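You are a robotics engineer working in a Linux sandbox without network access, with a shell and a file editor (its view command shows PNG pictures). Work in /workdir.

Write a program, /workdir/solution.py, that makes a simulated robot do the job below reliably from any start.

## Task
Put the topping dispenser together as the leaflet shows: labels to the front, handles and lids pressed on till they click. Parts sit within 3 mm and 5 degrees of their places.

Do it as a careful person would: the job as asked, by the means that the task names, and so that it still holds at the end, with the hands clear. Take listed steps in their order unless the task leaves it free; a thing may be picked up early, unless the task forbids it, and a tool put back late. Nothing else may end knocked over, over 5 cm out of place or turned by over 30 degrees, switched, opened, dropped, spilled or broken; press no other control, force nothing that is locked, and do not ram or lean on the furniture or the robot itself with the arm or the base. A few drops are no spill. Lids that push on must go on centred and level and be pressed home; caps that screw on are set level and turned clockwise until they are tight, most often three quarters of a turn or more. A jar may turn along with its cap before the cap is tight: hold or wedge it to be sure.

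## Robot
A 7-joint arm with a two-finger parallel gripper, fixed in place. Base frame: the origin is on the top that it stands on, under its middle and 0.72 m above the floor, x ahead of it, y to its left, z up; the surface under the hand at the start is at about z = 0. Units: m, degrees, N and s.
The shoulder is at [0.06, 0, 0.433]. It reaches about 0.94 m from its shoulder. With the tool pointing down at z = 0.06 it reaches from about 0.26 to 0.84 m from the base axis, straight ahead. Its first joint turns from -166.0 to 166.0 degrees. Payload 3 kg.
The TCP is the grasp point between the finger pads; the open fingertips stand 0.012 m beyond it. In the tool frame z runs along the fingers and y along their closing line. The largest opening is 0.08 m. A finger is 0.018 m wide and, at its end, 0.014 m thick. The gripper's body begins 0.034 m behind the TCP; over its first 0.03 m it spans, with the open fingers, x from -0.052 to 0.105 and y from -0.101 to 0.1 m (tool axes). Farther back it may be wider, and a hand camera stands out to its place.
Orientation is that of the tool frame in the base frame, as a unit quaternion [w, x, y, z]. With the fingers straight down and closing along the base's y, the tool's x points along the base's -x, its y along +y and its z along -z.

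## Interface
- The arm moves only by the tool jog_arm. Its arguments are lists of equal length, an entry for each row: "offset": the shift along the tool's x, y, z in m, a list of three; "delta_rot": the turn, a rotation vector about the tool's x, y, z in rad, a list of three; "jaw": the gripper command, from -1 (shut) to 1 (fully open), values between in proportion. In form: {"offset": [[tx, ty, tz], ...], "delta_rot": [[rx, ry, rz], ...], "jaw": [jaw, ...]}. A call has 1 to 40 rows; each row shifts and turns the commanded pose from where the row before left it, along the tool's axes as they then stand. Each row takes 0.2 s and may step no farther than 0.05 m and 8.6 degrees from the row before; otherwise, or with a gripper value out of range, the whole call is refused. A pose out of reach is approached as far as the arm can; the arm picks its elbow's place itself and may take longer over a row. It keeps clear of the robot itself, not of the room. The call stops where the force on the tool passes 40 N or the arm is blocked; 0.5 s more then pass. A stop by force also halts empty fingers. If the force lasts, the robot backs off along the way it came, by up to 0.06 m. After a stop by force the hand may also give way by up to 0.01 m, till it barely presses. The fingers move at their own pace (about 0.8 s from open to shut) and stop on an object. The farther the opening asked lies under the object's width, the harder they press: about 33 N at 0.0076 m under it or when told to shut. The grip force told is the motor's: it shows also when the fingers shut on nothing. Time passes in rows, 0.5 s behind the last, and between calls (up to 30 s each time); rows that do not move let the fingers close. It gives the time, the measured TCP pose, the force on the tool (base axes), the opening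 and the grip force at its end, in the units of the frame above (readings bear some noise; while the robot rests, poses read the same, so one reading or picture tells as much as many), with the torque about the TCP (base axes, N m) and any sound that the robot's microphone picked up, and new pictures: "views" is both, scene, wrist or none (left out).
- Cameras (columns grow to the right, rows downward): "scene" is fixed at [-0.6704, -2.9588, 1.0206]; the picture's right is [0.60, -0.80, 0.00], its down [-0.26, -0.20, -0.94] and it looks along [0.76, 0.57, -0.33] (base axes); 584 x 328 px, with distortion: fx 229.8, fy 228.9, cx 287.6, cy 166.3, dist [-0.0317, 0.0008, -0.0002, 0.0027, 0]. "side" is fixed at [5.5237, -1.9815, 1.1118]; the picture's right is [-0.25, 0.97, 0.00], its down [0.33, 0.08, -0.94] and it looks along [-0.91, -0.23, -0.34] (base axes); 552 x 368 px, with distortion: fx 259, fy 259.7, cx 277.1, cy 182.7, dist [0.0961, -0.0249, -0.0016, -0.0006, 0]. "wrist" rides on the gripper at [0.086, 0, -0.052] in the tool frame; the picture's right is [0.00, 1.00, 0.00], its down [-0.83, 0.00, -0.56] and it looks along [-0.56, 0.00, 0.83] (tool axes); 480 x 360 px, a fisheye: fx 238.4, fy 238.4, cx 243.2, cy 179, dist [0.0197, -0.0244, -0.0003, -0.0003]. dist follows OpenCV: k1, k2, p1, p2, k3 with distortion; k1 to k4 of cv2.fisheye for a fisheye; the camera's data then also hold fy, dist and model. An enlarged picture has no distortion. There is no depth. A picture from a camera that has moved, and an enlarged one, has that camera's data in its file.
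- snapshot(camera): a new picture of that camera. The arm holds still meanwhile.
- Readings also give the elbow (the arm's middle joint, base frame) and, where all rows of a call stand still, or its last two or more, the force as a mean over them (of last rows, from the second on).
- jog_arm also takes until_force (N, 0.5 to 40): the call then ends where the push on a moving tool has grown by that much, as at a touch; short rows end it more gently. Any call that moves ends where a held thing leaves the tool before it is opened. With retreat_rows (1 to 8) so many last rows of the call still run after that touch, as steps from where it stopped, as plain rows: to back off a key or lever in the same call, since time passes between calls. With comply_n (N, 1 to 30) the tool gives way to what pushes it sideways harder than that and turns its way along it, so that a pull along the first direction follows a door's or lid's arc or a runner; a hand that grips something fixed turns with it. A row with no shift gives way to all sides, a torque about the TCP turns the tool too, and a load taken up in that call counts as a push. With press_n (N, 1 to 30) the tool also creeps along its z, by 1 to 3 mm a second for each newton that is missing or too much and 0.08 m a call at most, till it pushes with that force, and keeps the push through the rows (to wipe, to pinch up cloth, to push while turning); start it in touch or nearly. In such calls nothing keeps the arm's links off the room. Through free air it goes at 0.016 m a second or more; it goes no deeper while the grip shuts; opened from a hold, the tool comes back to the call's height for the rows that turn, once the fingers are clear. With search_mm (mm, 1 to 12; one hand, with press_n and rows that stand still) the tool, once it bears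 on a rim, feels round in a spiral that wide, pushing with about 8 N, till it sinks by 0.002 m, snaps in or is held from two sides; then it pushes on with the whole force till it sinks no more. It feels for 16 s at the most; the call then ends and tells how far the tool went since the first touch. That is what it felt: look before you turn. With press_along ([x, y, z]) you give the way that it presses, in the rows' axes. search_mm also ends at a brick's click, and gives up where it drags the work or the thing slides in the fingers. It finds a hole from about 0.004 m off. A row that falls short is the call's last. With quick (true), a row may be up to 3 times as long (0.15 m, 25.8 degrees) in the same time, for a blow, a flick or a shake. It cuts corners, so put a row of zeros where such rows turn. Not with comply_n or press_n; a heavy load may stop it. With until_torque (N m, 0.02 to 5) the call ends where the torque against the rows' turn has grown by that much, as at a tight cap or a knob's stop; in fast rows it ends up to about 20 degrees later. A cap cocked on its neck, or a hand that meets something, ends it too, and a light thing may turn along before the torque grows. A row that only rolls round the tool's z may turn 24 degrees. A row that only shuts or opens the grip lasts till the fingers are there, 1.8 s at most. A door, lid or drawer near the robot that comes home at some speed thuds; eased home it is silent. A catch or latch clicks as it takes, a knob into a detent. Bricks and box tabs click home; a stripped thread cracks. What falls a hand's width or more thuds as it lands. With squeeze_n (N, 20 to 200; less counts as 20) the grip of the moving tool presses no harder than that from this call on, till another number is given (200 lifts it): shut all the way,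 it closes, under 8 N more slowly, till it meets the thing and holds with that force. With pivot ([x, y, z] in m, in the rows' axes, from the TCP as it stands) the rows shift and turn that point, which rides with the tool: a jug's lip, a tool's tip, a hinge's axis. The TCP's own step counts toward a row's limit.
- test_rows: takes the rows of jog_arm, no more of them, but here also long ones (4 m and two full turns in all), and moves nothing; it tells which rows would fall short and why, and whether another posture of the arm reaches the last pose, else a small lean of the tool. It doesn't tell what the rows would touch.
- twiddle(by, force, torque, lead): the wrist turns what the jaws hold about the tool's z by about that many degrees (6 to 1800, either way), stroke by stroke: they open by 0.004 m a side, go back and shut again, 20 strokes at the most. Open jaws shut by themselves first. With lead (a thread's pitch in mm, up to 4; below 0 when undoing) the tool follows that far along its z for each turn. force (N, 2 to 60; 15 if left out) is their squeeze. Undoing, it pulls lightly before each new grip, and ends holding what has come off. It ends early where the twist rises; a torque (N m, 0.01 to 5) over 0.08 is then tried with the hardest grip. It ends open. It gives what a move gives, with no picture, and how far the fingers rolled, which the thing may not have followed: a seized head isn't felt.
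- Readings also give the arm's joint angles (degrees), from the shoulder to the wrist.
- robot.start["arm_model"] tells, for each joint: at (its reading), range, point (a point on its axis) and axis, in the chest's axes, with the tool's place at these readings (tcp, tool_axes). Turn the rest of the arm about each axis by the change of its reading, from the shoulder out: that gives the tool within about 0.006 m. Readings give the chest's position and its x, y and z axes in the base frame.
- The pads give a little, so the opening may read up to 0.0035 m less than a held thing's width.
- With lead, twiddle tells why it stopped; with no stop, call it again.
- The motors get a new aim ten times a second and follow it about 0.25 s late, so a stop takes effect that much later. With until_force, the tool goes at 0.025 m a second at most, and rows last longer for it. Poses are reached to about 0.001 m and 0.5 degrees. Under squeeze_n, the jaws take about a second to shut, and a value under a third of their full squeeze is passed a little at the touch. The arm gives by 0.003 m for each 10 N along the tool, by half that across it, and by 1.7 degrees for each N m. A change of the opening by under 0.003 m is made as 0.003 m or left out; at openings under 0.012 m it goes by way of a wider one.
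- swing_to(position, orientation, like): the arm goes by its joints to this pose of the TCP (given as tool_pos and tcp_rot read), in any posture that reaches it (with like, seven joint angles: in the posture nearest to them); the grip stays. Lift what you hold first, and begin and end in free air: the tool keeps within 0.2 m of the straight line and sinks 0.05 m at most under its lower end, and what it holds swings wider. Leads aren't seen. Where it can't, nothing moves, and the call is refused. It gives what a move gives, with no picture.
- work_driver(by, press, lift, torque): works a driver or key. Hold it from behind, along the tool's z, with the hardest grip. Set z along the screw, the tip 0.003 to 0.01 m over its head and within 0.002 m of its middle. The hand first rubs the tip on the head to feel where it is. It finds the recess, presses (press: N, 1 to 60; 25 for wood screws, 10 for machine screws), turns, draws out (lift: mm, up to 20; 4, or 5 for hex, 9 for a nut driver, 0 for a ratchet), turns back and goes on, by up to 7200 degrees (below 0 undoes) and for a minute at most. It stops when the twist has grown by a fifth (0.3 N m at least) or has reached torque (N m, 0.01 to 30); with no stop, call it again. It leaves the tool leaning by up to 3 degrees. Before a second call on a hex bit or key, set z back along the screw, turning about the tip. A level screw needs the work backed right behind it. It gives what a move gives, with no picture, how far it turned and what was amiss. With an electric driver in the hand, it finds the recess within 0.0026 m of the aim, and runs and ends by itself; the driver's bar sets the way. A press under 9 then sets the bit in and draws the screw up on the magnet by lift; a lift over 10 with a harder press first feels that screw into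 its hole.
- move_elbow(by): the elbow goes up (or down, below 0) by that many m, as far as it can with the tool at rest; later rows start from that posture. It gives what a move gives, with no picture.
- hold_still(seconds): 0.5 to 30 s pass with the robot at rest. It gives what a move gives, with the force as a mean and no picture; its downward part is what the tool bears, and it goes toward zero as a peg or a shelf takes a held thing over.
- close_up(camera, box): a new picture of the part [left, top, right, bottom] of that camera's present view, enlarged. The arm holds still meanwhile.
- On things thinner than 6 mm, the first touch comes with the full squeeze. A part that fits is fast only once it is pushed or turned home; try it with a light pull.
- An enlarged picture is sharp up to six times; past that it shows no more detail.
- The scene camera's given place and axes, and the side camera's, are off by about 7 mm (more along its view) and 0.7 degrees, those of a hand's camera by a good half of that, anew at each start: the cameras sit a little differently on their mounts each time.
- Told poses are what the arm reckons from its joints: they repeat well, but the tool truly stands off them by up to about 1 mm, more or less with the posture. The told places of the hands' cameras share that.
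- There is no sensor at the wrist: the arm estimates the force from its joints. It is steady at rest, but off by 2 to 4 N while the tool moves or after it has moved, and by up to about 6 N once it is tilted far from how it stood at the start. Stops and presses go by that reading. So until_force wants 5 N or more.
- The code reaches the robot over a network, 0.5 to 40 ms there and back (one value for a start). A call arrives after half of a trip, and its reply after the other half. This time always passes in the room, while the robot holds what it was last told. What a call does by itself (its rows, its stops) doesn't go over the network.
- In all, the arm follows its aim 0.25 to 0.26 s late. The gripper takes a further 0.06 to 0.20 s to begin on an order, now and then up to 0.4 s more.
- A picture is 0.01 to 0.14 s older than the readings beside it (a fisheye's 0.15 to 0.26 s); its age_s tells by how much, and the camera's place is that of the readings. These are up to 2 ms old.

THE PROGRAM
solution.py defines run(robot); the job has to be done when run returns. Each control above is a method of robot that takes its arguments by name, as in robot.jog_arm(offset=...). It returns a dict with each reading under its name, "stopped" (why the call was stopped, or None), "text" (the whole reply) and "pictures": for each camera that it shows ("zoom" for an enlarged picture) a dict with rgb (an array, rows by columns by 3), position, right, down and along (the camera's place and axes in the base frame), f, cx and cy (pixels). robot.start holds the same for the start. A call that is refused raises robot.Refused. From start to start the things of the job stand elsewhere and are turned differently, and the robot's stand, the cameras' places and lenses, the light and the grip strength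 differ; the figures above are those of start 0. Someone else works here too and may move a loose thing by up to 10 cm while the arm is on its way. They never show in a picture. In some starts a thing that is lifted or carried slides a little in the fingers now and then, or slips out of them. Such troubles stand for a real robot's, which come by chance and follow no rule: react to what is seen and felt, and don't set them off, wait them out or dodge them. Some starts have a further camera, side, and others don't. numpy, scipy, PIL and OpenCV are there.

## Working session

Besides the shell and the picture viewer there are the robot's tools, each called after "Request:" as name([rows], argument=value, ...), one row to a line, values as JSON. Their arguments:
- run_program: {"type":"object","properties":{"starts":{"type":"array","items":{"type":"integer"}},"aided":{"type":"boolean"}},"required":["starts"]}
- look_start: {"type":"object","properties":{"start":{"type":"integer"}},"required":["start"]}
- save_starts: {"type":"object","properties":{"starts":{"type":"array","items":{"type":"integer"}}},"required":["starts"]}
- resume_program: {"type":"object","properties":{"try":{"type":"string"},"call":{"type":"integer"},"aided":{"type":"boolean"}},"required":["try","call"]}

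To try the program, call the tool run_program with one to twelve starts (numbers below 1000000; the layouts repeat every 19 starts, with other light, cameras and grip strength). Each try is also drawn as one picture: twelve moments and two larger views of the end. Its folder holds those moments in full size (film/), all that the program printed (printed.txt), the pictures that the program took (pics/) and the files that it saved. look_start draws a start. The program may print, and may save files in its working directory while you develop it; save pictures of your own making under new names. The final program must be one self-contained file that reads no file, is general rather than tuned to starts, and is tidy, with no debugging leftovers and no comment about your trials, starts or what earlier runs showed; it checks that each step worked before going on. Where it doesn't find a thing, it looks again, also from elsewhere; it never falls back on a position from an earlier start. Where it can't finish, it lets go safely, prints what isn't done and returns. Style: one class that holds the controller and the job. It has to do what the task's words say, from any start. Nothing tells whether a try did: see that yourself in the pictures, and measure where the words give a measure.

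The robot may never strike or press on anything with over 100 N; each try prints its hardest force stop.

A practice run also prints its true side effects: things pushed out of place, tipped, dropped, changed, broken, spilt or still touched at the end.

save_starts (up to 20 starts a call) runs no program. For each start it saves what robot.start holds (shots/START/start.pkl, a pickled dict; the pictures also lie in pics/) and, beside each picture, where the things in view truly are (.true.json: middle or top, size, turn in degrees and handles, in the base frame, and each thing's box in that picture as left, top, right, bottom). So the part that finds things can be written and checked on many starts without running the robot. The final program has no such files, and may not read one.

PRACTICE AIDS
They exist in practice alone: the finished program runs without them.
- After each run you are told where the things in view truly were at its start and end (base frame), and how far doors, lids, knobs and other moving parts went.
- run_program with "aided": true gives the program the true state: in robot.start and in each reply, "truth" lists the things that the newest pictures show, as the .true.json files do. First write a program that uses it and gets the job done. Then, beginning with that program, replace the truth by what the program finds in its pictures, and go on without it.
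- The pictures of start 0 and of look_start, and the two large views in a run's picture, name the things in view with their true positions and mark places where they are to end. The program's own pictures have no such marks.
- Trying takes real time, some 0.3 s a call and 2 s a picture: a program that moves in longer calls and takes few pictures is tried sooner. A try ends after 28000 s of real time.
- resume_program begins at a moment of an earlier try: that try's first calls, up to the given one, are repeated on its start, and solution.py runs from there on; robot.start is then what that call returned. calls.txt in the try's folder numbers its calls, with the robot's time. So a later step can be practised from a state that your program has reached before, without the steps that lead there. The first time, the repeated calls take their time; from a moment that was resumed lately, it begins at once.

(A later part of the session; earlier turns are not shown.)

```bash
cd /workdir; sed -n 228,240p src/c_geom*; cat src/f_find* src/g_plan*
```

```text
    # ---------------------------------------------------------------- finding

    @staticmethod
    def grain(image, blur):
        """Edge strength, from 0 to 1, times the cosine and sine of twice the edge's direction."""
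        dx, dy = (cv2.Sobel(image, cv2.CV_32F, *order) / 4 for order in ((1, 0), (0, 1)))
        field = np.dstack([(dx * dx - dy * dy).sum(2), 2 * (dx * dy).sum(2)])
        field /= np.linalg.norm(field, axis=2, keepdims=True) + 0.12 ** 2
        return cv2.GaussianBlur(field, (0, 0), blur) * max(1.0, 0.7 * blur)

    @staticmethod
    def doubled(normals):
        return np.c_[normals[:, 0] ** 2 - normals[:, 1] ** 2, 2 * normals[:, 0] * normals[:, 1]]

    def scan(self, shape, poses, views, span, step, screens=(), ways=np.eye(3)[:2]):
        """Slides each pose over a grid along two ways; the best of each, best first, with its score."""
        ticks = np.arange(-round(span / step), round(span / step) + 1) * step
        grid = np.array(list(itertools.product(ticks, ticks)))
        middle = self.apply(poses[0], shape.middle)
        fields = [self.grain(self.tones(view), max(0.6, 0.5 * step * view.f / np.linalg.norm(middle - self.eye(view))))
                  for view in views]
        found = []
        for pose in poses:
            score, total = np.zeros(len(grid)), 1e-9
            for view, field in zip(views, fields):
                index, normals, weights = self.edges(view, shape, pose, [*screens, *self.hand(view)])
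                if len(index) < 5:
                    continue
                marks = np.cumsum(weights)
                few = np.searchsorted(marks, (np.arange(60) + 0.5) / 60 * marks[-1])
                points = self.apply(pose, shape.points[index[few]])
                values = self.sample(field, self.project(view, points[:, None] + grid @ ways))
                score += np.einsum("ngk,nk->g", values, self.doubled(normals[few])) * marks[-1] / 60
                total += marks[-1]
            found.append((score.max() / total, self.shift(*grid[score.argmax()] @ ways) @ pose))
        return sorted(found, key=lambda entry: -entry[0])

    def match(self, shape, poses, views, span, step, screens=(), spread=(5, 5, 0, 0, 0, 8), axes=None,
              ways=np.eye(3)[:2], tries=3, shakes=0):
        """The best fit from a scan round the poses, and the share of its edges that agree."""
        middle = self.apply(poses[0], shape.middle)
        first = max(2, *(step * view.f / np.linalg.norm(middle - self.eye(view)) for view in views))
        reach = np.maximum(first * np.array([1, 0.7, 0.5, 0.3, 0.2, 0]), 1.5)
        fits = [self.fit(shape, pose, views, spread, screens, reach, axes)
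                for _, pose in self.scan(shape, poses, views, span, step, screens, ways)[:tries]]
        return self.shake(shape, *max(fits, key=lambda entry: entry[1]), views, spread, screens, axes, shakes)

    def shake(self, shape, pose, score, views, spread, screens=(), axes=None, count=12):
        """Fits anew from poses close by, since an edge is easily taken for its neighbour."""
        frame = self.shift(*self.apply(pose, shape.middle))
        frame[:3, :3] = np.eye(3) if axes is None else axes[:3, :3]
        sizes = np.minimum(spread, [3.2, 3.2, 3.2, 6, 6, 6]) * np.repeat([MM, np.radians(1)], 3)
        index, patience = 0, count
        while index < min(patience, 4 * count):
            index += 1
            shares = (2 * (index * np.sqrt([2, 3, 5, 7, 11, 13]) % 1) - 1) * (1 if index % 2 else 0.5)
            start = frame @ self.screw(sizes * shares) @ np.linalg.solve(frame, pose)
            other, agree = self.fit(shape, pose, views, spread, screens, (4, 2.5, 1.5, 1.5), axes, start=start)
            if agree > score + 0.02:
                patience = index + count
            if agree > score:
                pose, score = other, agree
        return pose, score

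    def level(self, height):
        """A grid of points over the table within reach, at a height."""
        xs, ys = np.arange(-0.3, 1.0, self.CELL), np.arange(-1.0, 1.0, self.CELL)
        return np.dstack([*np.meshgrid(xs, ys), np.full((len(ys), len(xs)), height)])

    def seen(self, view, cells, screens):
        coarse = cells[::3, ::3]
        seen = ~self.hidden(view, coarse.reshape(-1, 3), [*screens, *self.hand(view)])
        seen = cv2.erode(seen.reshape(coarse.shape[:2]).astype(np.float32), np.ones((3, 3)))
        return cv2.resize(seen, cells.shape[1::-1], interpolation=cv2.INTER_NEAREST)

    def peaks(self, score, apart, count):
        """Rows and columns of the highest local maxima within the arm's reach."""
        reach = np.linalg.norm(self.level(0)[..., :2] - self.shoulder[:2], axis=2)
        highest = ndimage.maximum_filter(score, int(2 * apart / self.CELL) + 1)
        tops = np.argwhere((score == highest) & (score > 0) & (reach > 0.13) & (reach < 0.84))
        return [tuple(top) for top in tops[np.argsort(-score[tuple(tops.T)])[:count]]]

    def sweep(self, shape, heights, views, count):
        """Likely poses of a large upright thing, by its level edges at the given heights."""
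        layers = []
        for height in heights:
            cells = self.level(height)
            seen = [self.seen(view, cells, [])[..., None] for view in views]
            field = sum(share * self.grain(self.sample(self.tones(view), self.project(view, cells)), 1.0)
                        for view, share in zip(views, seen)) / (sum(seen) + 0.5)
            level = np.flatnonzero((np.abs(shape.points[:, 2] - height) < MM / 10))
            layers.append((np.pad(field, ((70, 70), (70, 70), (0, 0))), level[::len(level) // 50 + 1]))
        rows, columns = cells.shape[:2]
        best, best_yaw = np.zeros((2, rows, columns), np.float32)
        for yaw in np.arange(0, 360, 2.5):
            turn, score = self.turn("z", yaw), np.zeros((rows, columns), np.float32)
            for field, index in layers:
                offsets = np.rint(self.apply(turn, shape.points[index]) / self.CELL).astype(int) + 70
                ways = -self.doubled(self.apply(turn, shape.tangents[index])).astype(np.float32)
                for (x, y, _), way in zip(offsets, ways):
                    score += cv2.transform(field[y:y + rows, x:x + columns], way[None])
            best_yaw[score > best] = yaw
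            best = np.maximum(best, score)
        return [self.shift(*cells[top][:2]) @ self.turn("z", best_yaw[top]) for top in self.peaks(best, 0.02, count)]

    @staticmethod
    def likeness(view, colour):
        """For each pixel, how much it looks like the colour; for black and white, on a log scale."""
        rgb = view.rgb.astype(np.float32) / 255
        if colour in ("black", "white"):
            return np.log(rgb.max(2) + 0.08) * -1 if colour == "black" else np.log(rgb.min(2) + 0.25) * 2
        hue, saturation, value = cv2.split(cv2.cvtColor(rgb, cv2.COLOR_RGB2HSV))
        middle, width, least = {"red": (0, 11, 0.5), "orange": (23, 12, 0.5), "green": (120, 35, 0.25)}[colour]
        return ((np.abs((hue - middle + 180) % 360 - 180) < width) & (saturation > least) & (value > 0.12)).astype(np.float32)

    def spots(self, colour, height, radius, views, screens, prior, count):
        """Places where a patch of the colour stands out from what is round it, weighed by the prior."""
        cells = self.level(height)
        ticks = np.arange(-16, 17) * self.CELL
        away = np.hypot(*np.meshgrid(ticks, ticks))
        inner, ring = (mask / np.float32(mask.sum()) for mask in
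                       (away < 0.85 * radius, (away > 1.3 * radius) & (away < 1.3 * radius + 0.016)))
        votes, count_seen = 0, 0.3
        for view in views:
            seen = self.seen(view, cells, screens)
            patch = self.sample(self.likeness(view, colour), self.project(view, cells))
            votes = votes + seen * np.clip(cv2.filter2D(patch, -1, inner - ring), 0, 0.8)
            count_seen = count_seen + seen
        score = cv2.GaussianBlur(votes / count_seen, (0, 0), 1) * prior
        return [cells[top] for top in self.peaks(score - 0.08, 0.025, count)]

    def tint(self, view, shape, pose, colour):
        """From 0 to 1, how well the picture's colour inside the shape's outline suits the colour."""
        outline = cv2.convexHull(np.rint(self.project(view, self.apply(pose, shape.corners))).astype(np.int32))
        mask = cv2.fillConvexPoly(np.zeros(view.rgb.shape[:2], np.uint8), outline, 1)
        if mask.sum() < 10:
            return 0.0
        ring = cv2.dilate(mask, np.ones((int(0.5 * mask.sum() ** 0.5) + 3,) * 2)) > mask
        likeness = self.likeness(view, colour)
        if colour in ("black", "white"):
            contrast = np.median(likeness[mask > 0]) - np.median(likeness[ring])
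            inside = np.median(view.rgb[mask > 0], 0) + 40
            return float(np.clip(contrast / 0.3, 0, 1) * (inside.max() < 1.45 * inside.min()))
        return float(min(1, likeness[mask > 0].mean() / 0.5))

    def outlines(self, view, shape, poses):
        """For each pose, the corners of a polygon round the shape in the picture."""
        pixels = self.project(view, shape.corners @ poses[:, :3, :3].swapaxes(1, 2) + poses[:, None, :3, 3])
        angles = np.arange(16) * np.pi / 8
        return np.take_along_axis(pixels, (pixels @ [np.cos(angles), np.sin(angles)]).argmax(1)[..., None], 1)

    def unexplained(self, view, colour):
        """The likeness to the colour, blanked out where the view shows a known thing of that colour."""
        image = cv2.GaussianBlur(self.likeness(view, colour), (0, 0), 1)
        for thing in self.others():
            if thing.colour == colour and self.showing([view], self.middle(thing)):
                outline = self.outlines(view, self.shapes[thing.kind], thing.pose[None])
                cv2.fillConvexPoly(image, np.rint(outline[0]).astype(np.int32), np.nan)
        return image

    def contrast(self, view, image, field, shape, poses):
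        """For each pose, how much higher the image is just inside the shape's outline than just
        outside, and how well the outline follows the edges in the field."""
        corners = self.outlines(view, shape, poses)
        sides, centres = np.roll(corners, -1, 1) - corners, corners.mean(1, keepdims=True)
        spokes = np.hstack([corners + share * sides - centres for share in (0.25, 0.75)])
        sides = np.hstack([sides, sides])
        lengths = np.linalg.norm(sides, axis=2) + 1e-9
        steps = sum(np.nan_to_num(self.sample(image, centres + (1 - share) * spokes)
                                  - self.sample(image, centres + (1 + share) * spokes)).clip(-0.4, 0.4)
                    for share in (0.04, 0.12, 0.35))
        ways = self.doubled((sides / lengths[..., None]).reshape(-1, 2)).reshape(sides.shape)
        edges = -(self.sample(field, centres + spokes) * ways).sum(2)
        return np.average(0.5 * steps + 0.5 * edges * (steps > 0), 1, lengths)

    def rummage(self, kind, colour, places, views):
        """Poses of a part that may lie any way up near any of the places, bred to suit its patch
        of colour in the views. They come with their scores, the best first."""
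        shape, images = self.shapes[kind], [self.unexplained(view, colour) for view in views]
        pixels = [np.linalg.norm(places.mean(0) - self.eye(view)) / view.f for view in views]
        places, turns = places.copy(), Rotation.from_quat(self.random.normal(size=(len(places), 4)))
        for size in np.geomspace(1, 0.15, 16):
            poses = np.tile(np.eye(4), (len(places), 1, 1))
            places[:, 2] = np.maximum(places[:, 2], (turns.as_matrix()[:, 2] @ (shape.middle - shape.corners).T).max(1))
            poses[:, :3, :3], poses[:, :3, 3] = turns.as_matrix(), places - turns.apply(shape.middle)
            fields = [self.grain(self.tones(view), max(0.8, 6 * MM * size / pixel)) for view, pixel in zip(views, pixels)]
            seen = np.array([~self.hidden(view, places, self.hand(view)) for view in views])
            contrasts = [self.contrast(*sight, shape, poses) for sight in zip(views, images, fields)]
            scores = (seen * contrasts).sum(0) / (seen.sum(0) + 0.5)
            order = np.argsort(-scores)[:2000]
            marks = np.c_[places, 0.05 * poses[:, :3, "xyz".index(self.PARTS[kind].twins[0])]][order]
            betters = np.tril(cdist(marks, marks) < 0.025, -1).sum(1)
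            parents = np.repeat(order[betters < 4][:160], 16)
            noise = size * self.random.normal(size=(len(parents), 6)) * (np.arange(len(parents)) % 16 > 0)[:, None]
            places, turns = places[parents] + 7 * MM * noise[:, :3], Rotation.from_rotvec(0.35 * noise[:, 3:]) * turns[parents]
        return [(poses[index], scores[index]) for index in order[betters == 0]]

    # -------------------------------------------------------------- clearance

    def boxes(self, kind, poses):
        """Centres, axes (as rows) and half sizes of the boxes round a thing, for each of the poses."""
        rows = np.array(self.BOUNDS[kind], float)
        limits = rows[:, :6].reshape(-1, 3, 2) * MM
        frames = np.array([self.turn("x", row[6]) @ self.shift(*box.mean(1)) for row, box in zip(rows, limits)])
        return self.placed_boxes(np.asarray(poses)[:, None] @ frames, np.diff(limits)[..., 0] / 2)

    def hand_at(self, poses, opening, first=0):
        limits = self.hand_boxes(opening)[first:] * MM
        frames = np.array([self.shift(*box.mean(1)) for box in limits])
        return self.placed_boxes(np.asarray(poses)[:, None] @ frames, np.diff(limits)[..., 0] / 2)

    def laden(self, poses, opening):
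        """The boxes round the hand and round what it holds."""
        hand = self.hand_at(poses, opening)
        if not self.held:
            return hand
        return [np.concatenate(pair, 1) for pair in zip(hand, self.boxes(self.held.kind, poses @ self.grip))]

    @staticmethod
    def placed_boxes(frames, halves):
        centres = frames[..., :3, 3]
        return centres, frames[..., :3, :3].swapaxes(-1, -2), np.broadcast_to(halves, centres.shape)

    @staticmethod
    def lowest(boxes):
        centres, axes, halves = boxes
        return (centres[..., 2] - (np.abs(axes[..., 2]) * halves).sum(-1)).min(1)

    def separation(self, boxes, thing):
        """For each row of boxes, at least how far it is from the thing."""
        centres, axes, halves = boxes
        others, other_axes, other_halves = (part[0] for part in self.boxes(thing.kind, [thing.pose]))
        offsets = others - centres[:, :, None]
        gaps = (np.linalg.norm(offsets, axis=3) - np.linalg.norm(halves, axis=2)[..., None]
                - np.linalg.norm(other_halves, axis=1))
        row, box, other = np.nonzero(gaps < 0.08)
        own, their = axes[row, box], other_axes[other]
        tests = np.concatenate([own, their, np.cross(own[:, :, None], their[:, None]).reshape(-1, 9, 3)], 1)
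        sizes = np.linalg.norm(tests, axis=2)
        spans = (np.abs(tests @ offsets[row, box, other, :, None])
< truncated lines 242-256 >
...es, how far the hand, its load and the forearm stay from each thing."""
        poses, points, axes = self.forward(angles)
        wrist, across = points[:, 5], axes[:, 5]
        forearm = points[:, 3] - wrist
        forearm -= across * (forearm * across).sum(1, keepdims=True)
        forearm /= np.linalg.norm(forearm, axis=1, keepdims=True)
        frame = np.stack([across, forearm, np.cross(across, forearm)], 1)
        arm = (np.stack([wrist, wrist + 0.2 * forearm], 1), np.stack([frame, frame], 1),
               np.broadcast_to([[0.1, 0.05, 0.05], [0.08, 0.15, 0.06]], (len(wrist), 2, 3)))
        hand = self.laden(poses, opening)
        both = [np.concatenate(pair, 1) for pair in zip(hand, arm)]
        return np.array([self.separation(hand if thing.kind == "robot" else both, thing) for thing in things]).T

    def clearance(self, poses, opening, things):
        """The gaps to the things at each tool pose, and the room left in the joints."""
        angles, room = self.postures(poses)
        return self.gaps(angles, opening, things), room

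    # ----------------------------------------------------------------- travel

    def opening(self):
        return self.width if self.held else max(self.reading["grip_width"], 0.04 * (self.jaw + 1))

    def inside(self, places):
        """How far the places lie inside the area that the things were found on, and so on the table."""
        sides = ConvexHull(self.table).equations
        return -(places[..., :2] @ sides[:, :2].T + sides[:, 2]).max(-1)

    @staticmethod
    def cheapest(costs):
        """The nodes on the cheapest way from the first to the last; a cost of 0 means no link. Empty if there is none."""
        after = dijkstra(costs, indices=len(costs) - 1, return_predecessors=True)[1]
        nodes = [0]
        while after[nodes[-1]] >= 0:
            nodes.append(after[nodes[-1]])
        return nodes if len(nodes) > 1 else []

    def leeway(self, angles):
        """For each row of joint angles: the tool pose, and the height over the table and the gaps to all things."""
        poses = self.forward(angles)[0]
        return poses, np.c_[self.lowest(self.laden(poses, self.opening())), self.gaps(angles, self.opening(), self.others())]

    def safe(self, angles, ends):
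        """Which rows of joint angles keep well over the table and off all things; the nearer
        they are to one of the ends, as leeway gives them, the more it counts that those don't."""
        (poses, gaps), (end_poses, end_gaps) = self.leeway(angles), ends
        turned = np.arccos(((np.einsum("nij,mij->nm", poses[:, :3, :3], end_poses[:, :3, :3]) - 1) / 2).clip(-1, 1))
        away = (cdist(poses[:, :2, 3], end_poses[:, :2, 3]) + 0.1 * turned - 0.015).clip(0)
        need = (np.minimum(end_gaps - 3 * MM, 2 * MM) + 0.25 * away[..., None]).min(1).clip(None, 0.025)
        need[:, 0] = (end_gaps[:, 0] - 3 * MM + 0.6 * away).min(1).clip(None, 0.115)
        return (gaps > need).all(1)

    def sweep_of(self, first, last):
        """Joint angles at short steps from one posture to another."""
        return np.linspace(first, last, int(np.abs(last - first).max() / 0.04) + 6)

    def route(self, goal):
        """Postures that lead to the goal by the joints, through free air. Empty if none are found."""
        (last,), (room,) = self.postures([goal])
        if room < 0:
            return []
        ends, vias = self.leeway(np.array([self.angles, last])), []
        a, b = self.to_polar(self.tool), self.to_polar(goal)
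        for end in (a, b):
            offsets = self.random.uniform((-0.1, -30, 0, -30, 0, 0), (0.3, 30, 0.4, 30, 0, 0), (60, 6))
            offsets *= self.random.uniform(0.1, 1, (60, 1))
            vias += [end + (0, 0, up, 0, 0, 0) for up in (0.03, 0.06, 0.1, 0.15, 0.22, 0.3)]
            vias += [end * (1, 1, 1, 1, *[index % 2] * 2) + offset for index, offset in enumerate(offsets)]
        vias += [[radius, bearing, height, twist, 0, 0] for bearing, twist in np.linspace(a, b, 5)[:, [1, 3]]
                 for radius, height in ((0.36, 0.34), (0.42, 0.46), (0.55, 0.4))]
        vias = [self.from_polar(via) for via in vias]
        angles, room = self.postures(vias)
        angles = np.vstack([self.nearby(vias[:66])[0][room[:66] > 2], angles[room > 4]])
        nodes = np.vstack([self.angles, angles[self.safe(angles, ends)], last])
        costs = 0.8 + cdist(nodes, nodes, "chebyshev") + 0.2 * cdist(nodes, nodes)
        passed = set()
        for _ in range(600):
            way = self.cheapest(costs)
            for link in set(zip(way, way[1:])) - passed:
                angles = self.sweep_of(*nodes[list(link)])
                places = self.forward(angles)[0][:, :3, 3]
                bulge = places - np.linspace(places[0], places[-1], len(places))
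                if (np.linalg.norm(bulge, axis=1).max() > 0.16 or places[:, 2].min() < places[[0, -1], 2].min() - 0.03
                        or not self.safe(angles, ends).all()):
                    costs[link] = costs[link[::-1]] = np.inf
                    break
                passed.add(link)
            else:
                return nodes[way[1:]]
        return []

    def swing(self, angles):
        """Goes by the joints, which keeps the elbow from wandering off to a side. False if that is refused."""
        pose = self.forward(angles[None])[0][0]
        x, y, z, w = Rotation.from_matrix(pose[:3, :3]).as_quat().tolist()
        try:
            self.note(self.robot.swing_to(position=pose[:3, 3].tolist(), orientation=[w, x, y, z],
                                          like=np.degrees(angles).tolist()))
        except self.robot.Refused as error:
            self.log("REFUSED", error)  #D
            return False
        if np.abs(self.angles - angles).max() > 0.15: self.log("swing off", np.degrees(angles), np.degrees(self.angles))  #D
        if self.reading["stopped"]:
            raise RuntimeError("the arm was stopped")
        return True

    def fly(self, goal):
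        """Goes to the goal through the free air over everything. False if it doesn't get there."""
        for _ in range(4):
            way = self.route(goal)
            if len(way) not in (1, 2): self.log("route", len(way), self.to_polar(self.tool), self.to_polar(goal))  #D
            for angles in way:
                if not self.swing(angles):
                    poses = self.forward(self.sweep_of(self.angles, angles))[0][1:]
                    self.move([row for ends in zip([self.tool, *poses], poses) for row in self.line(*ends)])
                    break
            if np.less(self.gap(self.tool, goal), (5 * MM, 2)).all():
                return self.move([], rest=2)
        return False

    def follow(self, way):
        """Runs along the tool poses: by rows, or in small hops by the joints where those are short
        of room or the elbow has wandered off. False if it doesn't get to the end."""
        upright, room = self.postures([self.tool, *way])
        done, hopped = 0, False
        while done < len(way):
            count = np.argmax(np.r_[room[done + 1:done + 13], 0] < 12)
            hopped = count == 0 or not hopped and np.abs(upright[done] - self.angles).max() > 0.4
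            if hopped:
                count = min(2, len(way) - done)
                (angles,), (reached,) = self.nearby([way[done + count - 1]])
                gaps = self.leeway(self.sweep_of(self.angles, angles))[1]
                clear = (gaps > np.minimum(gaps[[0, -1]].min(0) - 2 * MM, 4 * MM)).all()
                self.log("hop", reached, clear, np.degrees(self.angles).round(), np.degrees(angles).round())  #D
                if not reached:
                    return False
            if not (hopped and clear and self.swing(angles) or self.move(way[done:done + count])):
                return False
            done += count
        return self.move([], rest=2)

    def headroom(self, poses, goal):
        """The poses, each as low as the hand and its load may pass there on their way to the goal."""
        def gaps(tools):
            boxes = self.laden(tools, self.opening())
            return np.array([self.lowest(boxes), *(self.separation(boxes, thing) for thing in self.others()[1:])]).T

        ends = np.array([self.tool, goal])
        away = np.linalg.norm(poses[:, None, :2, 3] - ends[:, :2, 3], axis=2, keepdims=True)
        margins = (gaps(ends) + 0.2 * away).min(1).clip(8 * MM, 0.02)
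        poses = poses.copy()
        poses[:, 2, 3] = 0.45
        for step in 0.22 / 2 ** np.arange(7):
            poses[(gaps(self.shift(z=-step) @ poses) > margins).all(1), 2, 3] -= step
        floor = np.full(len(poses), 0.0 if self.held else ends[:, 2, 3].min())
        floor[[0, -1]] = ends[:, 2, 3]
        poses[:, 2, 3] = np.maximum(poses[:, 2, 3], floor)
        return poses

    def trace(self, stations, goal):
        """Tool poses for the rows of a slow way through the stations, as low as can be."""
        polar = [self.to_polar(self.tool)]
        for station in stations[1:]:
            count = max(abs(station[3:] - polar[-1][3:]).max() / 8, 2)
            polar += list(np.linspace(polar[-1], station, int(count) + 1)[1:])
        poses = self.headroom(np.array([self.from_polar(row) for row in polar]), goal)
        heights, order = ndimage.maximum_filter1d(poses[:, 2, 3], 3), np.arange(len(poses))
        poses[:, 2, 3] = (heights - 0.05 * np.abs(order - order[:, None])).max(1)
        return [row for ends in zip([self.tool, *poses], [*poses, goal]) for row in self.line(*ends, self.CREEP)]

    def low_way(self, goal):
        """Tool poses for a way to the goal on which a part that slips out falls least far, or None.

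        Between the ends the hand is upright, or leans outward close to the robot, which leaves the joints more room.
        """
        start, end = self.to_polar(self.tool), self.to_polar(goal)
        places = np.vstack([self.tool[:3, 3], self.level(0)[::7, ::7].reshape(-1, 3), goal[:3, 3]])[:, :2]
        away = np.linalg.norm(places[:, None] - places[[0, -1]], axis=2)
        near = away.sum(1) < away[0, 1] + 0.22
        places, away = places[near], away[near] + 1e-6
        x, y = (places - self.shoulder[:2]).T
        polar = start + away[:, :1] / away.sum(1, keepdims=True) * (end - start)
        polar[-1] = end
        shares = (1 - away / np.minimum(0.14, away[0, 1])).clip(0)
        polar[:, 4:] = shares @ [start[4:], end[4:]]
        polar[:, 0], polar[:, 1] = np.hypot(x, y), np.degrees(np.arctan2(y, x))
        outward = np.c_[np.sin(np.radians(polar[:, 3])), np.cos(np.radians(polar[:, 3]))]
        lacking = ((0.32 - polar[:, 0]) / 0.004).clip(None, 25) - (polar[:, 4:] * outward).sum(1)
        polar[:, 4:] += outward * np.minimum(lacking.clip(0), away.min(1) / 0.004)[:, None]
        poses = self.headroom(np.array([self.from_polar(row) for row in polar]), goal)
        gaps, room = self.clearance(poses, self.opening(), self.others())
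        falls, inside = 0.03 + self.lowest(self.laden(poses, self.opening())).clip(0), self.inside(places)
        costs = (falls + 0.3 * np.exp(-(inside + 0.05).clip(0) / falls) + 2 * (0.03 - inside).clip(0)
                 + 0.02 * (12 - room).clip(0) + 3 * ((room < 2) | (gaps.min(1) < 4 * MM)))
        lengths = cdist(poses[:, :3, 3], poses[:, :3, 3]) * (cdist(places, places) < 0.042)
        for _ in range(6):
            way = self.trace(polar[self.cheapest(lengths * (costs + costs[:, None]))], goal)
            gaps, room = self.clearance(way, self.opening(), self.others())
            snags = np.array(way)[(gaps.min(1) < 2 * MM) | (room < 0), :2, 3]
            if not len(snags):
                return way
            self.log("snag", snags[0], gaps.min(), room.min())  #D
            costs += 3 * (cdist(places, snags).min(1) < 0.03)
        return None

    def creep(self, goal):
        """Goes to the goal slowly and low, between the things. False if it doesn't get there."""
        way = self.low_way(goal)
        self.log("creep", None if way is None else (len(way), np.array([pose[2, 3] for pose in way[::4]]) * 100 // 1))  #D
        return way is not None and self.follow(way)

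    def go(self, goal):
        """Brings the hand to the goal, low if it holds something."""
        if not ((self.held and self.creep(goal) or self.fly(goal)) and self.settle(goal, 2 * MM)):
            raise RuntimeError("the arm can't get there")

    def rise(self, height):
        """Lifts the hand straight up, as far as it reaches."""
        self.follow(self.line(self.tool, self.shift(z=height) @ self.tool, 0.01))

    def screens(self, *skip):
        """The shapes and poses of what may hide other things."""
        held = [(self.shapes[self.held.kind], self.tool @ self.grip)] if self.held else []
        return [(self.shapes[thing.kind], thing.pose) for thing in self.others(*skip)[1:]] + (
            [] if any(self.held is one for one in skip) else held)

    def aim(self, target, yaw, tilt, height):
        """The tool pose at that height from which the camera looks at the target."""
        camera = self.tool_pose((0, 0, height), yaw, tilt) @ self.LENS
        spot = camera[:3, 3] + camera[:3, 2] * (target[2] - camera[2, 3]) / camera[2, 2]
        return self.tool_pose(target - spot + (0, 0, height), yaw, tilt)

    def face(self, target, yaw=None, tilt=12, skip=(), normal=None):
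        """Brings the camera to where it sees the target from above all that may stand about: looking about
        toward yaw if that is given, and from the front if it is a surface with a normal. False if it can't."""
        options = np.array(list(itertools.product(range(0, 360, 20), (-10, 0, 12, 25, 40), (0.3, 0.35, 0.42))))
        poses = [self.aim(target, *option) for option in options]
        gaps, room = self.clearance(poses, 0.08, self.others())
        twists = np.array([self.to_polar(pose)[3] for pose in [self.tool, *poses]])
        turns = np.abs(twists[1:] - twists[0]) / 6 if yaw is None else np.abs((options[:, 0] - yaw + 180) % 360 - 180)
        costs = turns + np.abs(options[:, 1] - tilt) + 200 * options[:, 2] + 3 * np.maximum(0, 25 - room)
        usable = (gaps.min(1) > 0.035) & (room > 14)
        near = target + 0.02 * np.vstack([np.eye(3), -np.eye(3)[:2]])
        if normal is not None:
            usable &= (np.array(poses) @ self.LENS)[:, :3, 2] @ normal < -0.24
            near -= np.outer((near - target) @ normal, normal)
            near = np.vstack([near, target - (0, 0, 0.014)])
        order = np.flatnonzero(usable)[np.argsort(costs[usable])]
        eyes = (np.array(poses) @ self.LENS)[order, :3, 3]
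        hidden = [np.any([self.blocked(*screen, near, eye) for screen in self.screens(*skip)], 0).sum() for eye in eyes]
        ranks = sorted(np.flatnonzero(np.less(hidden, 1 if normal is not None else 3)), key=hidden.__getitem__)
        return any(self.fly(poses[order[rank]]) for rank in ranks[:6])
```

```bash
cd /workdir; cat src/h_look*
```

```text
    # ---------------------------------------------------------------- looking

    def overview(self):
        """Wide pictures of the whole table from high above, from other places each time."""
        radius, offset = next(self.rounds)
        bearings = np.array([-65, -25, 15, 55, 95]) + offset
        views = []
        for bearing in bearings[::1 if self.to_polar(self.tool)[1] < 15 else -1]:
            camera = self.from_polar([radius, bearing, 0.56, 0, 0, 0]) @ self.turn("y", 22)
            if self.fly(camera @ self.shift(*-self.LENS[:3, 3])):
                views.append(self.snapshot())
        return views

    def look_round(self, place):
        """Wide pictures of a place on the table from three sides."""
        bearing = self.to_polar(self.shift(*place) @ self.DOWN)[1]
        return [self.snapshot() for twist in (-70, 30, 130) if self.face(place, bearing + twist)]

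    def showing(self, views, point, screens=()):
        return [view for view in views if not self.hidden(view, point[None], [*screens, *self.hand(view)])[0]]

    def middle(self, thing):
        return self.apply(thing.pose, self.shapes[thing.kind].middle)

    def outline(self, thing, margin):
        """Points round a thing, for an enlarged picture of it."""
        corners = self.apply(thing.pose, self.shapes[thing.kind].corners)
        return np.vstack([corners + margin * way for way in (*np.eye(3)[:2], *-np.eye(3)[:2])])

    def search_large(self, kind, views, heights, turns, span, count):
        """Fits of the stand or a leaflet at the places that are most like it, the best first."""
        shape, fits = self.shapes[kind], []
        for pose in self.sweep(shape, heights, views, count):
            seen = self.showing(views, self.apply(pose, shape.middle))
            if seen:
                fits.append(self.match(shape, [pose @ self.turn("z", turn) for turn in turns], seen, span, 0.004, tries=2))
        self.log(kind, [(pose[:2, 3], agree) for pose, agree in fits])  #D
        return sorted(fits, key=lambda entry: -entry[1])

    def survey(self):
        """Finds whatever isn't known: the stand, the leaflets that stand about, and the loose parts."""
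        if not self.stand_known:
            views = self.find_stand()
            self.find_leaflets(views, 0.7)
            self.find_parts(views, upright=True)
        if self.lost and not self.fell_in(self.lost):
            place = np.r_[self.middle(self.lost)[:2], 0.02]
            views = self.look_round(place)
            for part in self.loose():
                if np.linalg.norm(self.middle(part) - place) < 0.2 and self.gone(part, views):
                    self.forget(part)
            self.lost, self.searches = None, len(self.ROUNDS)
            self.find_parts(views, upright=False)
            self.find_tumbled(views)
        while self.searches and any(self.missing(kind) for kind in self.PARTS):
            self.log("missing", [(kind, self.missing(kind)) for kind in self.PARTS if self.missing(kind)])  #D
            self.searches -= 1
            views = self.overview()
            self.find_parts(views, upright=False)
            self.find_tumbled(views)

    def fell_in(self, part):
        """Whether a part that was lost over a free slot, and needs no click, is seen to have fallen into it."""
        for slot in (0, 1) if part.kind in ("chute", "wheel", "hopper") else ():
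            if self.mate(part.kind, slot) and not self.fitted(part.kind, slot) and self.belongs(part, slot):
                seated = self.thing(part.kind, part.colour, self.goal(part.kind, slot, part.pose), slot)
                offset = seated.pose[:3, 3] - part.pose[:3, 3]
                if np.linalg.norm(offset[:2]) < 0.025 and offset[2] < 0.01 and self.sits(seated, 0.47):
                    self.things.append(seated)
                    self.lost = None
                    self.log("FELL IN", part.kind)  #D
        return self.lost is None

    def gone(self, part, views):
        """Whether the wide pictures show that the part no longer lies where it did."""
        screens = self.screens(part)
        seen = self.showing(views, self.middle(part), screens)
        if seen: self.log("still", part.kind, len(seen), self.fit(self.shapes[part.kind], part.pose, seen, (1, 1, 0, 0, 0, 2), screens, (2, 1.5))[1])  #D
        return bool(seen) and self.fit(self.shapes[part.kind], part.pose, seen, (1, 1, 0, 0, 0, 2), screens, (2, 1.5))[1] < 0.4

    def find_stand(self):
        """Looks for the stand from high above and makes sure of it from close by. Returns the wide pictures."""
        views = [self.snapshot()]
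        for _ in self.ROUNDS:
            views += self.overview()
            for pose, agree in self.search_large("stand", views, [0.1045], (0, 180), 0.028, 3)[:2]:
                if agree > 0.3:
                    self.move_dispenser(self.stand, pose)
                    self.find_leaflets(views, 0.35)
                    self.stand_known = self.calibrate(views)
                if self.stand_known:
                    return views
        raise RuntimeError("the stand isn't to be seen")

    def move_dispenser(self, member, pose):
        """Moves the model of the stand and all that is fitted to it, so that the member has the pose."""
        moved = pose @ np.linalg.inv(member.pose)
        for thing in self.things:
            if thing is self.stand or thing.slot is not None:
                thing.pose = moved @ thing.pose

    def find_leaflets(self, views, least):
        """Takes the best fit of a leaflet, and all others that are good enough, as obstacles."""
        self.things = [thing for thing in self.things if thing.kind != "leaflet"]
        for pose, agree in self.search_large("leaflet", views, [0, 0.265], (-2, 0, 2), 0.06, 4):
            leaflet = self.thing("leaflet", None, pose)
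            if agree > (least if self.things[-1].kind == "leaflet" else 0.35) and not self.overlaps(leaflet, 0.03):
                self.things.append(leaflet)
                self.log("leaflet", agree, self.truth(leaflet))  #D

    def calibrate(self, wide):
        """Fits the stand, and the camera's place on the hand, to pictures from all sides. False if it isn't there."""
        stand, shape, before, views = self.stand, self.shapes["stand"], self.mount, []
        top = self.apply(stand.pose, np.array([0, 0, 0.1]))
        bearing = self.to_polar(stand.pose @ self.DOWN)[1]
        for twist in (-80, 0, 80, 170):
            if self.face(top, bearing + twist, skip=[stand, *self.assembled()]):
                views.append(self.close_up(self.outline(stand, 0.02)))
        spread, mount = (10, 10, 0, 0, 0, 5), (8, 8, 8, 1, 1, 1)
        pose, agree = self.fit(shape, stand.pose, views, spread, self.screens(stand),
                               (20, 14, 10, 8, 5, 3, 2, 1.5, 1.5, 1.5), mount_spread=mount)
        self.log("calibrate", len(views), agree, self.between(np.eye(4), self.mount) * 1000)  #D
        if agree < 0.6:
            self.mount = before
            return False
        pose, agree = self.fit(shape, pose, views + wide, spread, self.screens(stand),
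                               (3, 3, 2, 2, 1.5, 1.5, 1.5), mount_spread=mount)
        self.move_dispenser(stand, pose)
        self.log("calibrate", agree, self.between(np.eye(4), self.mount) * 1000, self.truth(stand))  #D
        self.table += list(self.apply(pose, shape.corners)[:, :2])
        self.read_strips(views + wide)
        return True

    def read_strips(self, views):
        """Reads from the coloured strips on the stand which hopper goes on which side."""
        votes = 0.0
        for view, (x, sign) in itertools.product(views, ((-50, 1), (50, -1))):
            strip = self.apply(self.stand.pose, self.block(x + np.arange(-25, 26, 5), [-40], (87, 93, 99)) * MM)
            first, second = (self.likeness(view, colour) for colour in self.colours)
            seen = ~self.hidden(view, strip, self.screens())
            votes += sign * (seen * self.sample(first - second, self.project(view, strip[None]))).sum()
        self.log("strips", votes)  #D
        if votes < 0:
            self.colours = self.colours[::-1]

    def lying(self, kind, upright):
        """The ways in which a part may lie on the table."""
        rests = np.array(self.PARTS[kind].rests, float)
        if upright:
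            rests = rests[1:2] if kind == "handle" else rests[:1]
        return [self.upright(up) for up in rests]

    def match_part(self, kind, place, rests, views, screens, span, fine):
        """The best fit of a part that lies in one of the rests near the place."""
        shape, fits = self.shapes[kind], []
        for rest in rests:
            on_end = abs(rest[2, 1 if kind == "handle" else 2]) > 0.9 and kind != "wheel"
            period = 180 if not on_end else 1 if kind == "handle" else 90
            spread = (5, 5, 0.3 * fine, 0, 0, 8 * (period > 1))
            poses = [self.lay(kind, self.turn("z", yaw) @ rest, place) for yaw in range(0, period, 6 if fine else 15)]
            pose, agree = self.match(shape, poses, views, span, 0.002 if fine else 0.003, screens, spread, tries=2 + fine)
            fits.append((agree, pose, spread))
            if period == 180 or kind == "chute":
                bulk = self.shift(*self.boxes(kind, [pose])[0][0, 0])
                other = bulk @ self.turn("z", period) @ np.linalg.solve(bulk, pose)
                fits.append((*self.match(shape, [other], views, 0.008, 0.002, screens, spread)[::-1], spread))
        fits = sorted(fits, key=lambda entry: -entry[0])[:1 + fine]
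        return max((self.shake(shape, pose, agree, views, spread, screens, count=8 * fine) for agree, pose, spread in fits),
                   key=lambda entry: entry[1])

    def overlaps(self, part, depth=12 * MM):
        """Whether the part would lie inside something else."""
        boxes = self.boxes(part.kind, [part.pose])
        depths = [-self.separation(boxes, thing)[0] for thing in self.others(part)]
        return max(depths[1:]) > depth or depths[0] > 0.045 and part.kind != "leaflet"

    def missing(self, kind):
        """The colours of those parts of the kind that aren't known."""
        colours = list(self.PARTS[kind].colours)
        for thing in self.things:
            if thing.kind == kind:
                colours.remove(thing.colour)
        return colours

    def find_parts(self, views, upright):
        """Looks in the wide pictures for the parts that aren't known, and makes sure of each from close by.

        Parts that aren't upright have fallen, and so are likely to be near where the others lay.
        """
        prior = 1.0 if upright else np.exp((self.inside(self.level(0)) + 0.1).clip(None, 0) / 0.12)
        for kind in ("hopper", "wheel", "chute", "lid", "handle") if views else ():
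            height, radius = np.array(self.PARTS[kind].patch) * MM
            rests = self.lying(kind, upright)
            for colour in sorted(set(self.missing(kind))):
                screens, guesses = self.screens(), []
                for place in self.spots(colour, height, radius, views, screens, prior, 25 if colour == "white" else 10):
                    seen = self.showing(views, place, screens)
                    if seen and not self.overlaps(self.thing("handle", None, self.shift(*place))):
                        pose, agree = self.match_part(kind, place[:2], rests, seen, screens, 0.015, False)
                        tint = np.mean([self.tint(view, self.shapes[kind], pose, colour) for view in seen])
                        guesses.append((agree * tint, self.thing(kind, colour, pose)))
                for score, part in sorted(guesses, key=lambda entry: -entry[0])[:5]:
                    if score > 0.15 and colour in self.missing(kind) and not self.overlaps(part, 0.02):
                        if self.study(part, upright):
                            self.things.append(part)
                            self.table.append(self.middle(part)[:2])
                        self.log("found" if self.things[-1] is part else "not found", kind, colour, score, self.middle(part), self.truth(part))  #D

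    def find_tumbled(self, views):
        """Looks in the wide pictures for parts that have come to lie any way up, on the table or on the dispenser."""
        cells = self.level(0.025)[::3, ::3].reshape(-1, 3)
        top = 0.15 + max(self.middle(thing)[2] for thing in (self.stand, *self.assembled()))
        space = self.block(*(np.arange(low, high, 0.012) for low, high in ((-0.11, 0.111), (-0.06, 0.061), (0.12, top))))
        places = np.vstack([cells[self.inside(cells) > -0.12], self.apply(self.stand.pose, space)])
        for kind in self.PARTS if views else ():
            for colour in sorted(set(self.missing(kind))):
                tried = []
                for pose, score in self.rummage(kind, colour, places, views):
                    part = self.thing(kind, colour, pose)
                    fresh = all(np.linalg.norm(self.middle(part) - place) > 0.05 for place in tried)
                    if score > 0.21 and fresh and len(tried) < 3 and colour in self.missing(kind):
                        tried.append(self.middle(part))
                        if self.study_tumbled(part):
                            self.things.append(part)
                        self.log("found tumbled" if self.things[-1] is part else "not found tumbled", kind, score, self.middle(part), self.truth(part))  #D

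    def match_tumbled(self, part, views):
        """The best fit of a part that lies any way up near its pose, and the share of its edges that agree."""
        shape, screens = self.shapes[part.kind], self.screens(part)
        spread, reach = (6, 6, 6, 12, 12, 12), (16, 11, 7, 4, 2.5, 1.5)
        places = self.middle(part) + self.random.normal(0, 0.012, (3000, 3))
        spins = [self.turn(self.PARTS[part.kind].twins[0], angle)
                 for angle in {"chute": (0, 90), "wheel": (0, 20, 40)}.get(part.kind, (0,))]
        fits = [self.fit(shape, pose @ spin, views, spread, screens, reach)
                for pose, _ in self.rummage(part.kind, part.colour, places, views)[:12] for spin in spins]
        best = max(fits, key=lambda entry: entry[1])[0]
        for centre in (shape.middle, self.boxes(part.kind, [np.eye(4)])[0][0, 0]):
            flipped = best @ self.shift(*centre) @ self.turn("x", 180) @ self.shift(*-centre)
            fits += [self.fit(shape, flipped @ spin, views, spread, screens, reach) for spin in spins]
        fits = [self.shake(shape, *entry, views, spread, screens, count=8) for entry in sorted(fits, key=lambda entry: -entry[1])[:3]]
        return max(((pose, agree * min(1, 2.5 * self.in_sight(shape, pose, views, screens))) for pose, agree in fits),
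                   key=lambda entry: entry[1])

    def study_tumbled(self, part):
        """Measures a part that may lie any way up, from close by and from three sides. False if it isn't there."""
        bearing = self.to_polar(self.shift(*self.middle(part)) @ self.DOWN)[1]
        views = [self.close_up(self.outline(part, 0.04)) for twist in (-70, 30, 130)
                 if self.face(self.middle(part), bearing + twist, skip=self.assembled())]
        if len(views) < 2:
            return False
        part.pose, agree = self.match_tumbled(part, views)
        part.leaning = True
        for view in views: self.show("tumbled", view, [(part.kind, part.pose)])  #D
        self.log("tumbled", agree, len(views))  #D
        known = [thing for thing in self.things if thing.kind == part.kind
                 and np.linalg.norm(self.middle(thing) - self.middle(part)) < 0.018]
        return agree > 0.78 - 0.1 * len(views) and not known

    def forget(self, part):
        """Takes the part off the map, to be looked for again."""
        self.things = [thing for thing in self.things if thing is not part]
        self.lost = part

    def study(self, part, upright):
        """Measures a loose part from close by, and from a second side if in doubt. False if it isn't there."""
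        shape, screens, views, yaw = self.shapes[part.kind], self.screens(part), [], None
        rests = self.lying(part.kind, upright)
        for least in (0.62, 0.45):
            if self.face(self.middle(part), yaw, skip=[part]):
                views.append(self.close_up(self.outline(part, 0.025)))
            if not views:
                break
            part.pose, agree = self.match_part(part.kind, self.middle(part)[:2], rests, views, screens, 0.02, True)
            if len(views) > 1 and not upright:
                pose, better = self.match_tumbled(part, views)
                self.log("leaning", agree, better, self.delta(part.pose, pose))  #D
                if better > agree + 0.1:
                    part.pose, agree, part.leaning = pose, better - 0.1, True
            tint = np.mean([self.tint(view, shape, part.pose, part.colour) for view in views])
            self.log("study", part.kind, agree, tint); self.show("study", views[-1], [(part.kind, part.pose)])  #D
            if agree < 0.28 or tint < 0.4:
                break
            if agree > least:
                self.read_sides(part, views[-1])
                return part.leaning or not self.overlaps(part)
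            yaw = self.to_polar(self.tool)[[1, 3]].sum() + 120
        return False

    def read_sides(self, part, view):
        """Looks for the label's print on those sides of a hopper that the view shows."""
        band = self.block(np.linspace(-18, 18, 61), [-28.2], np.arange(48, 75, 1.5)) * MM
        for angle in list(part.fronts):
            side = part.pose @ self.turn("z", angle)
            points = self.apply(side, band)
            ray = self.eye(view) - points.mean(0)
            facing = -side[:3, 1] @ ray / np.linalg.norm(ray)
            hidden = self.hidden(view, points, [*self.screens(part), *self.hand(view)])
            if len(part.fronts) > 1 and facing > 0.1 and not hidden.any():
                tones = self.sample(self.tones(view), self.project(view, points).reshape(61, -1, 2)).mean(2)
                self.log("side", angle, facing, np.median(np.abs(tones[3:] - tones[:-3]), 0).max())  #D
                if np.median(np.abs(tones[3:] - tones[:-3]), 0).max() > 0.06:
                    part.fronts = [angle]
                elif facing > 0.2:
                    part.fronts.remove(angle)
        if len(part.fronts) == 1:
            part.pose, part.fronts = part.pose @ self.turn("z", part.fronts[0]), [0]

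    def find_label(self, hopper):
        """Looks at the hopper's sides in turn. False if too many of them can't be seen where it stands."""
        for angle in list(hopper.fronts):
            label = hopper.pose @ self.turn("z", angle) @ self.shift(0, -0.028, 0.06)
            if len(hopper.fronts) > 1 and angle in hopper.fronts:
                if self.face(label[:3, 3], tilt=-5, skip=[hopper], normal=-label[:3, 1]):
                    self.read_sides(hopper, self.look_again(hopper))
        self.log("label", hopper.fronts, self.truth(hopper))  #D
        return len(hopper.fronts) == 1

    def refit(self, thing, pose, view, span, spread, turns=(0,), axes=None, ways=(0, 1), shakes=6):
        """Fits a thing that should be close to the pose; turns are about the axis that is across the ways."""
        axes = np.eye(4) if axes is None else axes
        frame = self.shift(*self.apply(pose, self.shapes[thing.kind].middle))
        frame[:3, :3] = axes[:3, :3]
        poses = [frame @ self.turn("xyz"[3 - sum(ways)], turn) @ np.linalg.solve(frame, pose) for turn in turns]
        return self.match(self.shapes[thing.kind], poses, [view], span, max(span / 10, 0.5 * MM), self.screens(thing),
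                          spread, axes, axes[:3, list(ways)].T, 2, shakes)

    def measure_grip(self, view):
        """Measures how the held part sits in the fingers. False if the picture doesn't tell."""
        part, shape, expected = self.held, self.shapes[self.held.kind], self.tool @ self.grip
        screens = self.screens(part)
        if self.in_sight(shape, expected, [view], screens) < 0.6:
            self.log("grip hidden")  #D
            return False
        axis = self.PARTS[part.kind].twins[0]
        along, across = expected[:3, "xyz".index(axis)], self.tool[:3, 1]
        pivot = self.tool.copy()
        pivot[:3, :3] = Rotation.from_matrix(np.column_stack([np.cross(across, along), across, along])).as_matrix()
        spins = {"lid": range(-12, 13, 3), "wheel": range(-30, 30, 6)}.get(part.kind, (0,))
        spread = (3, 1.5, 3, 0.5, 4, {"lid": 4, "wheel": 8, "handle": 0}.get(part.kind, 0.2))
        pose, agree = self.fit(shape, expected, [view], spread, screens, (4, 3, 2, 1.5, 1.5), pivot)
        if agree < 0.62:
            pose, agree = self.shake(shape, pose, agree, [view], spread, screens, pivot)
        for span, pitch in ((0.018, 20), (0.032, 40)):
            poses = [pivot @ self.turn("y", angle) @ np.linalg.solve(pivot, expected) @ self.turn(axis, spin)
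                     for angle in range(-pitch, pitch + 1, 4) for spin in spins]
            slid, better = self.match(shape, poses, [view], span, 1.8 * MM, screens, spread, pivot, pivot[:3, [0, 2]].T, 8, 16)
            self.log("grip", part.kind, agree, self.delta(expected, pose, self.tool), better, self.delta(expected, slid, self.tool), self.truth(part, pose))  #D
            if better > agree + 0.04 + 3 * self.gap(pose, slid)[0]:
                pose, agree = slid, better
            if agree > 0.55:
                break
        if agree > 0.4:
            self.grip = np.linalg.solve(self.tool, pose)
        self.last_agree = agree  #D
        return agree > 0.4

    def telling(self, thing, view):
        """Whether the view shows enough of the thing's edges, running both ways, to tell where it is."""
        _, normals, weights = self.edges(view, self.shapes[thing.kind], thing.pose, [*self.screens(thing), *self.hand(view)])
        pixel = np.linalg.norm(self.middle(thing) - self.eye(view)) / view.f
        return np.linalg.eigvalsh(normals.T * weights @ normals)[0] * pixel > 0.02

    def measure_mate(self, mate, view, turning):
        """Measures where the dispenser stands by one of its parts, or by the stand if that is hidden;
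        with turning, also how it is turned."""
        mate = next((thing for thing in (mate, self.stand) if self.telling(thing, view)), None)
        if mate is None:
            self.log("mate hidden")  #D
            return
        expected = self.shift(z=-self.stand.pose[2, 3]) @ mate.pose
        pose, agree = self.fit(self.shapes[mate.kind], expected, [view], (1, 1, 0.7, 0, 0, turning), self.screens(mate),
                               (5, 3, 2, 1.5, 1.5))
        moved, better = self.refit(mate, expected, view, 0.005, (3, 3, 1, 0, 0, 2 * turning))
        self.log("mate", mate.kind, agree, self.delta(mate.pose, pose, self.stand.pose), better, self.delta(mate.pose, moved, self.stand.pose), self.truth(mate, pose))  #D
        if better > agree + 0.08:
            pose, agree = moved, better
        if agree < 0.4:
            self.stand_known = False
            raise RuntimeError("the dispenser isn't where it stood")
        self.move_dispenser(mate, pose)

    def sits(self, part, least):
        """Whether the part is seen in its place, from where the hand is or else from a better view."""
        turns = range(0, 60, 10) if part.kind == "wheel" else (0,)
        for again in (False, True):
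            if again and not self.face(self.middle(part), skip=[part, self.mate(part.kind, part.slot)]):
                break
            view = self.close_up(self.outline(part, 0.015))
            pose, agree = self.refit(part, part.pose, view, 0.004, (2, 2, 2, 1, len(turns), 2), turns, part.pose, (0, 2), 4)
            self.log("seated", part.kind, agree, self.delta(part.pose, pose, self.stand.pose), self.truth(part, rel=True)); self.show("seated", view, [(part.kind, pose)])  #D
            if agree > least:
                return True
        return False

    def look_again(self, part):
        """Measures a loose part from where the hand is, and returns the view."""
        shape, view = self.shapes[part.kind], self.close_up(self.outline(part, 0.015))
        turning = part.kind != "handle" or not self.turns_left(part)
        spread = (5, 5, 2, 3, 3, 8) if part.leaning else (5, 5, 0.5, 0, 0, 8 * turning)
        pose, agree = self.refit(part, part.pose, view, 0.012, spread, range(-12, 13, 4) if turning else (0,))
        self.log("look", part.kind, agree, self.delta(part.pose, pose), self.truth(part, pose)); self.show("take", view, [(part.kind, pose)])  #D
        if agree < 0.4:
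            self.forget(part)
            raise RuntimeError("it isn't where it lay")
        part.pose = pose if part.leaning else self.lay(part.kind, pose, self.apply(pose, shape.middle)[:2])
        if part.kind == "chute":
            turned = pose @ self.turn("z", 90)
            better = self.fit(shape, turned, [view], spread, self.screens(part), (2, 1.5))[1]
            self.log("slots", agree, better)  #D
            if better > agree + 0.05:
                part.pose = turned
                raise RuntimeError("the chute's slots are on its other sides")
        return view
```

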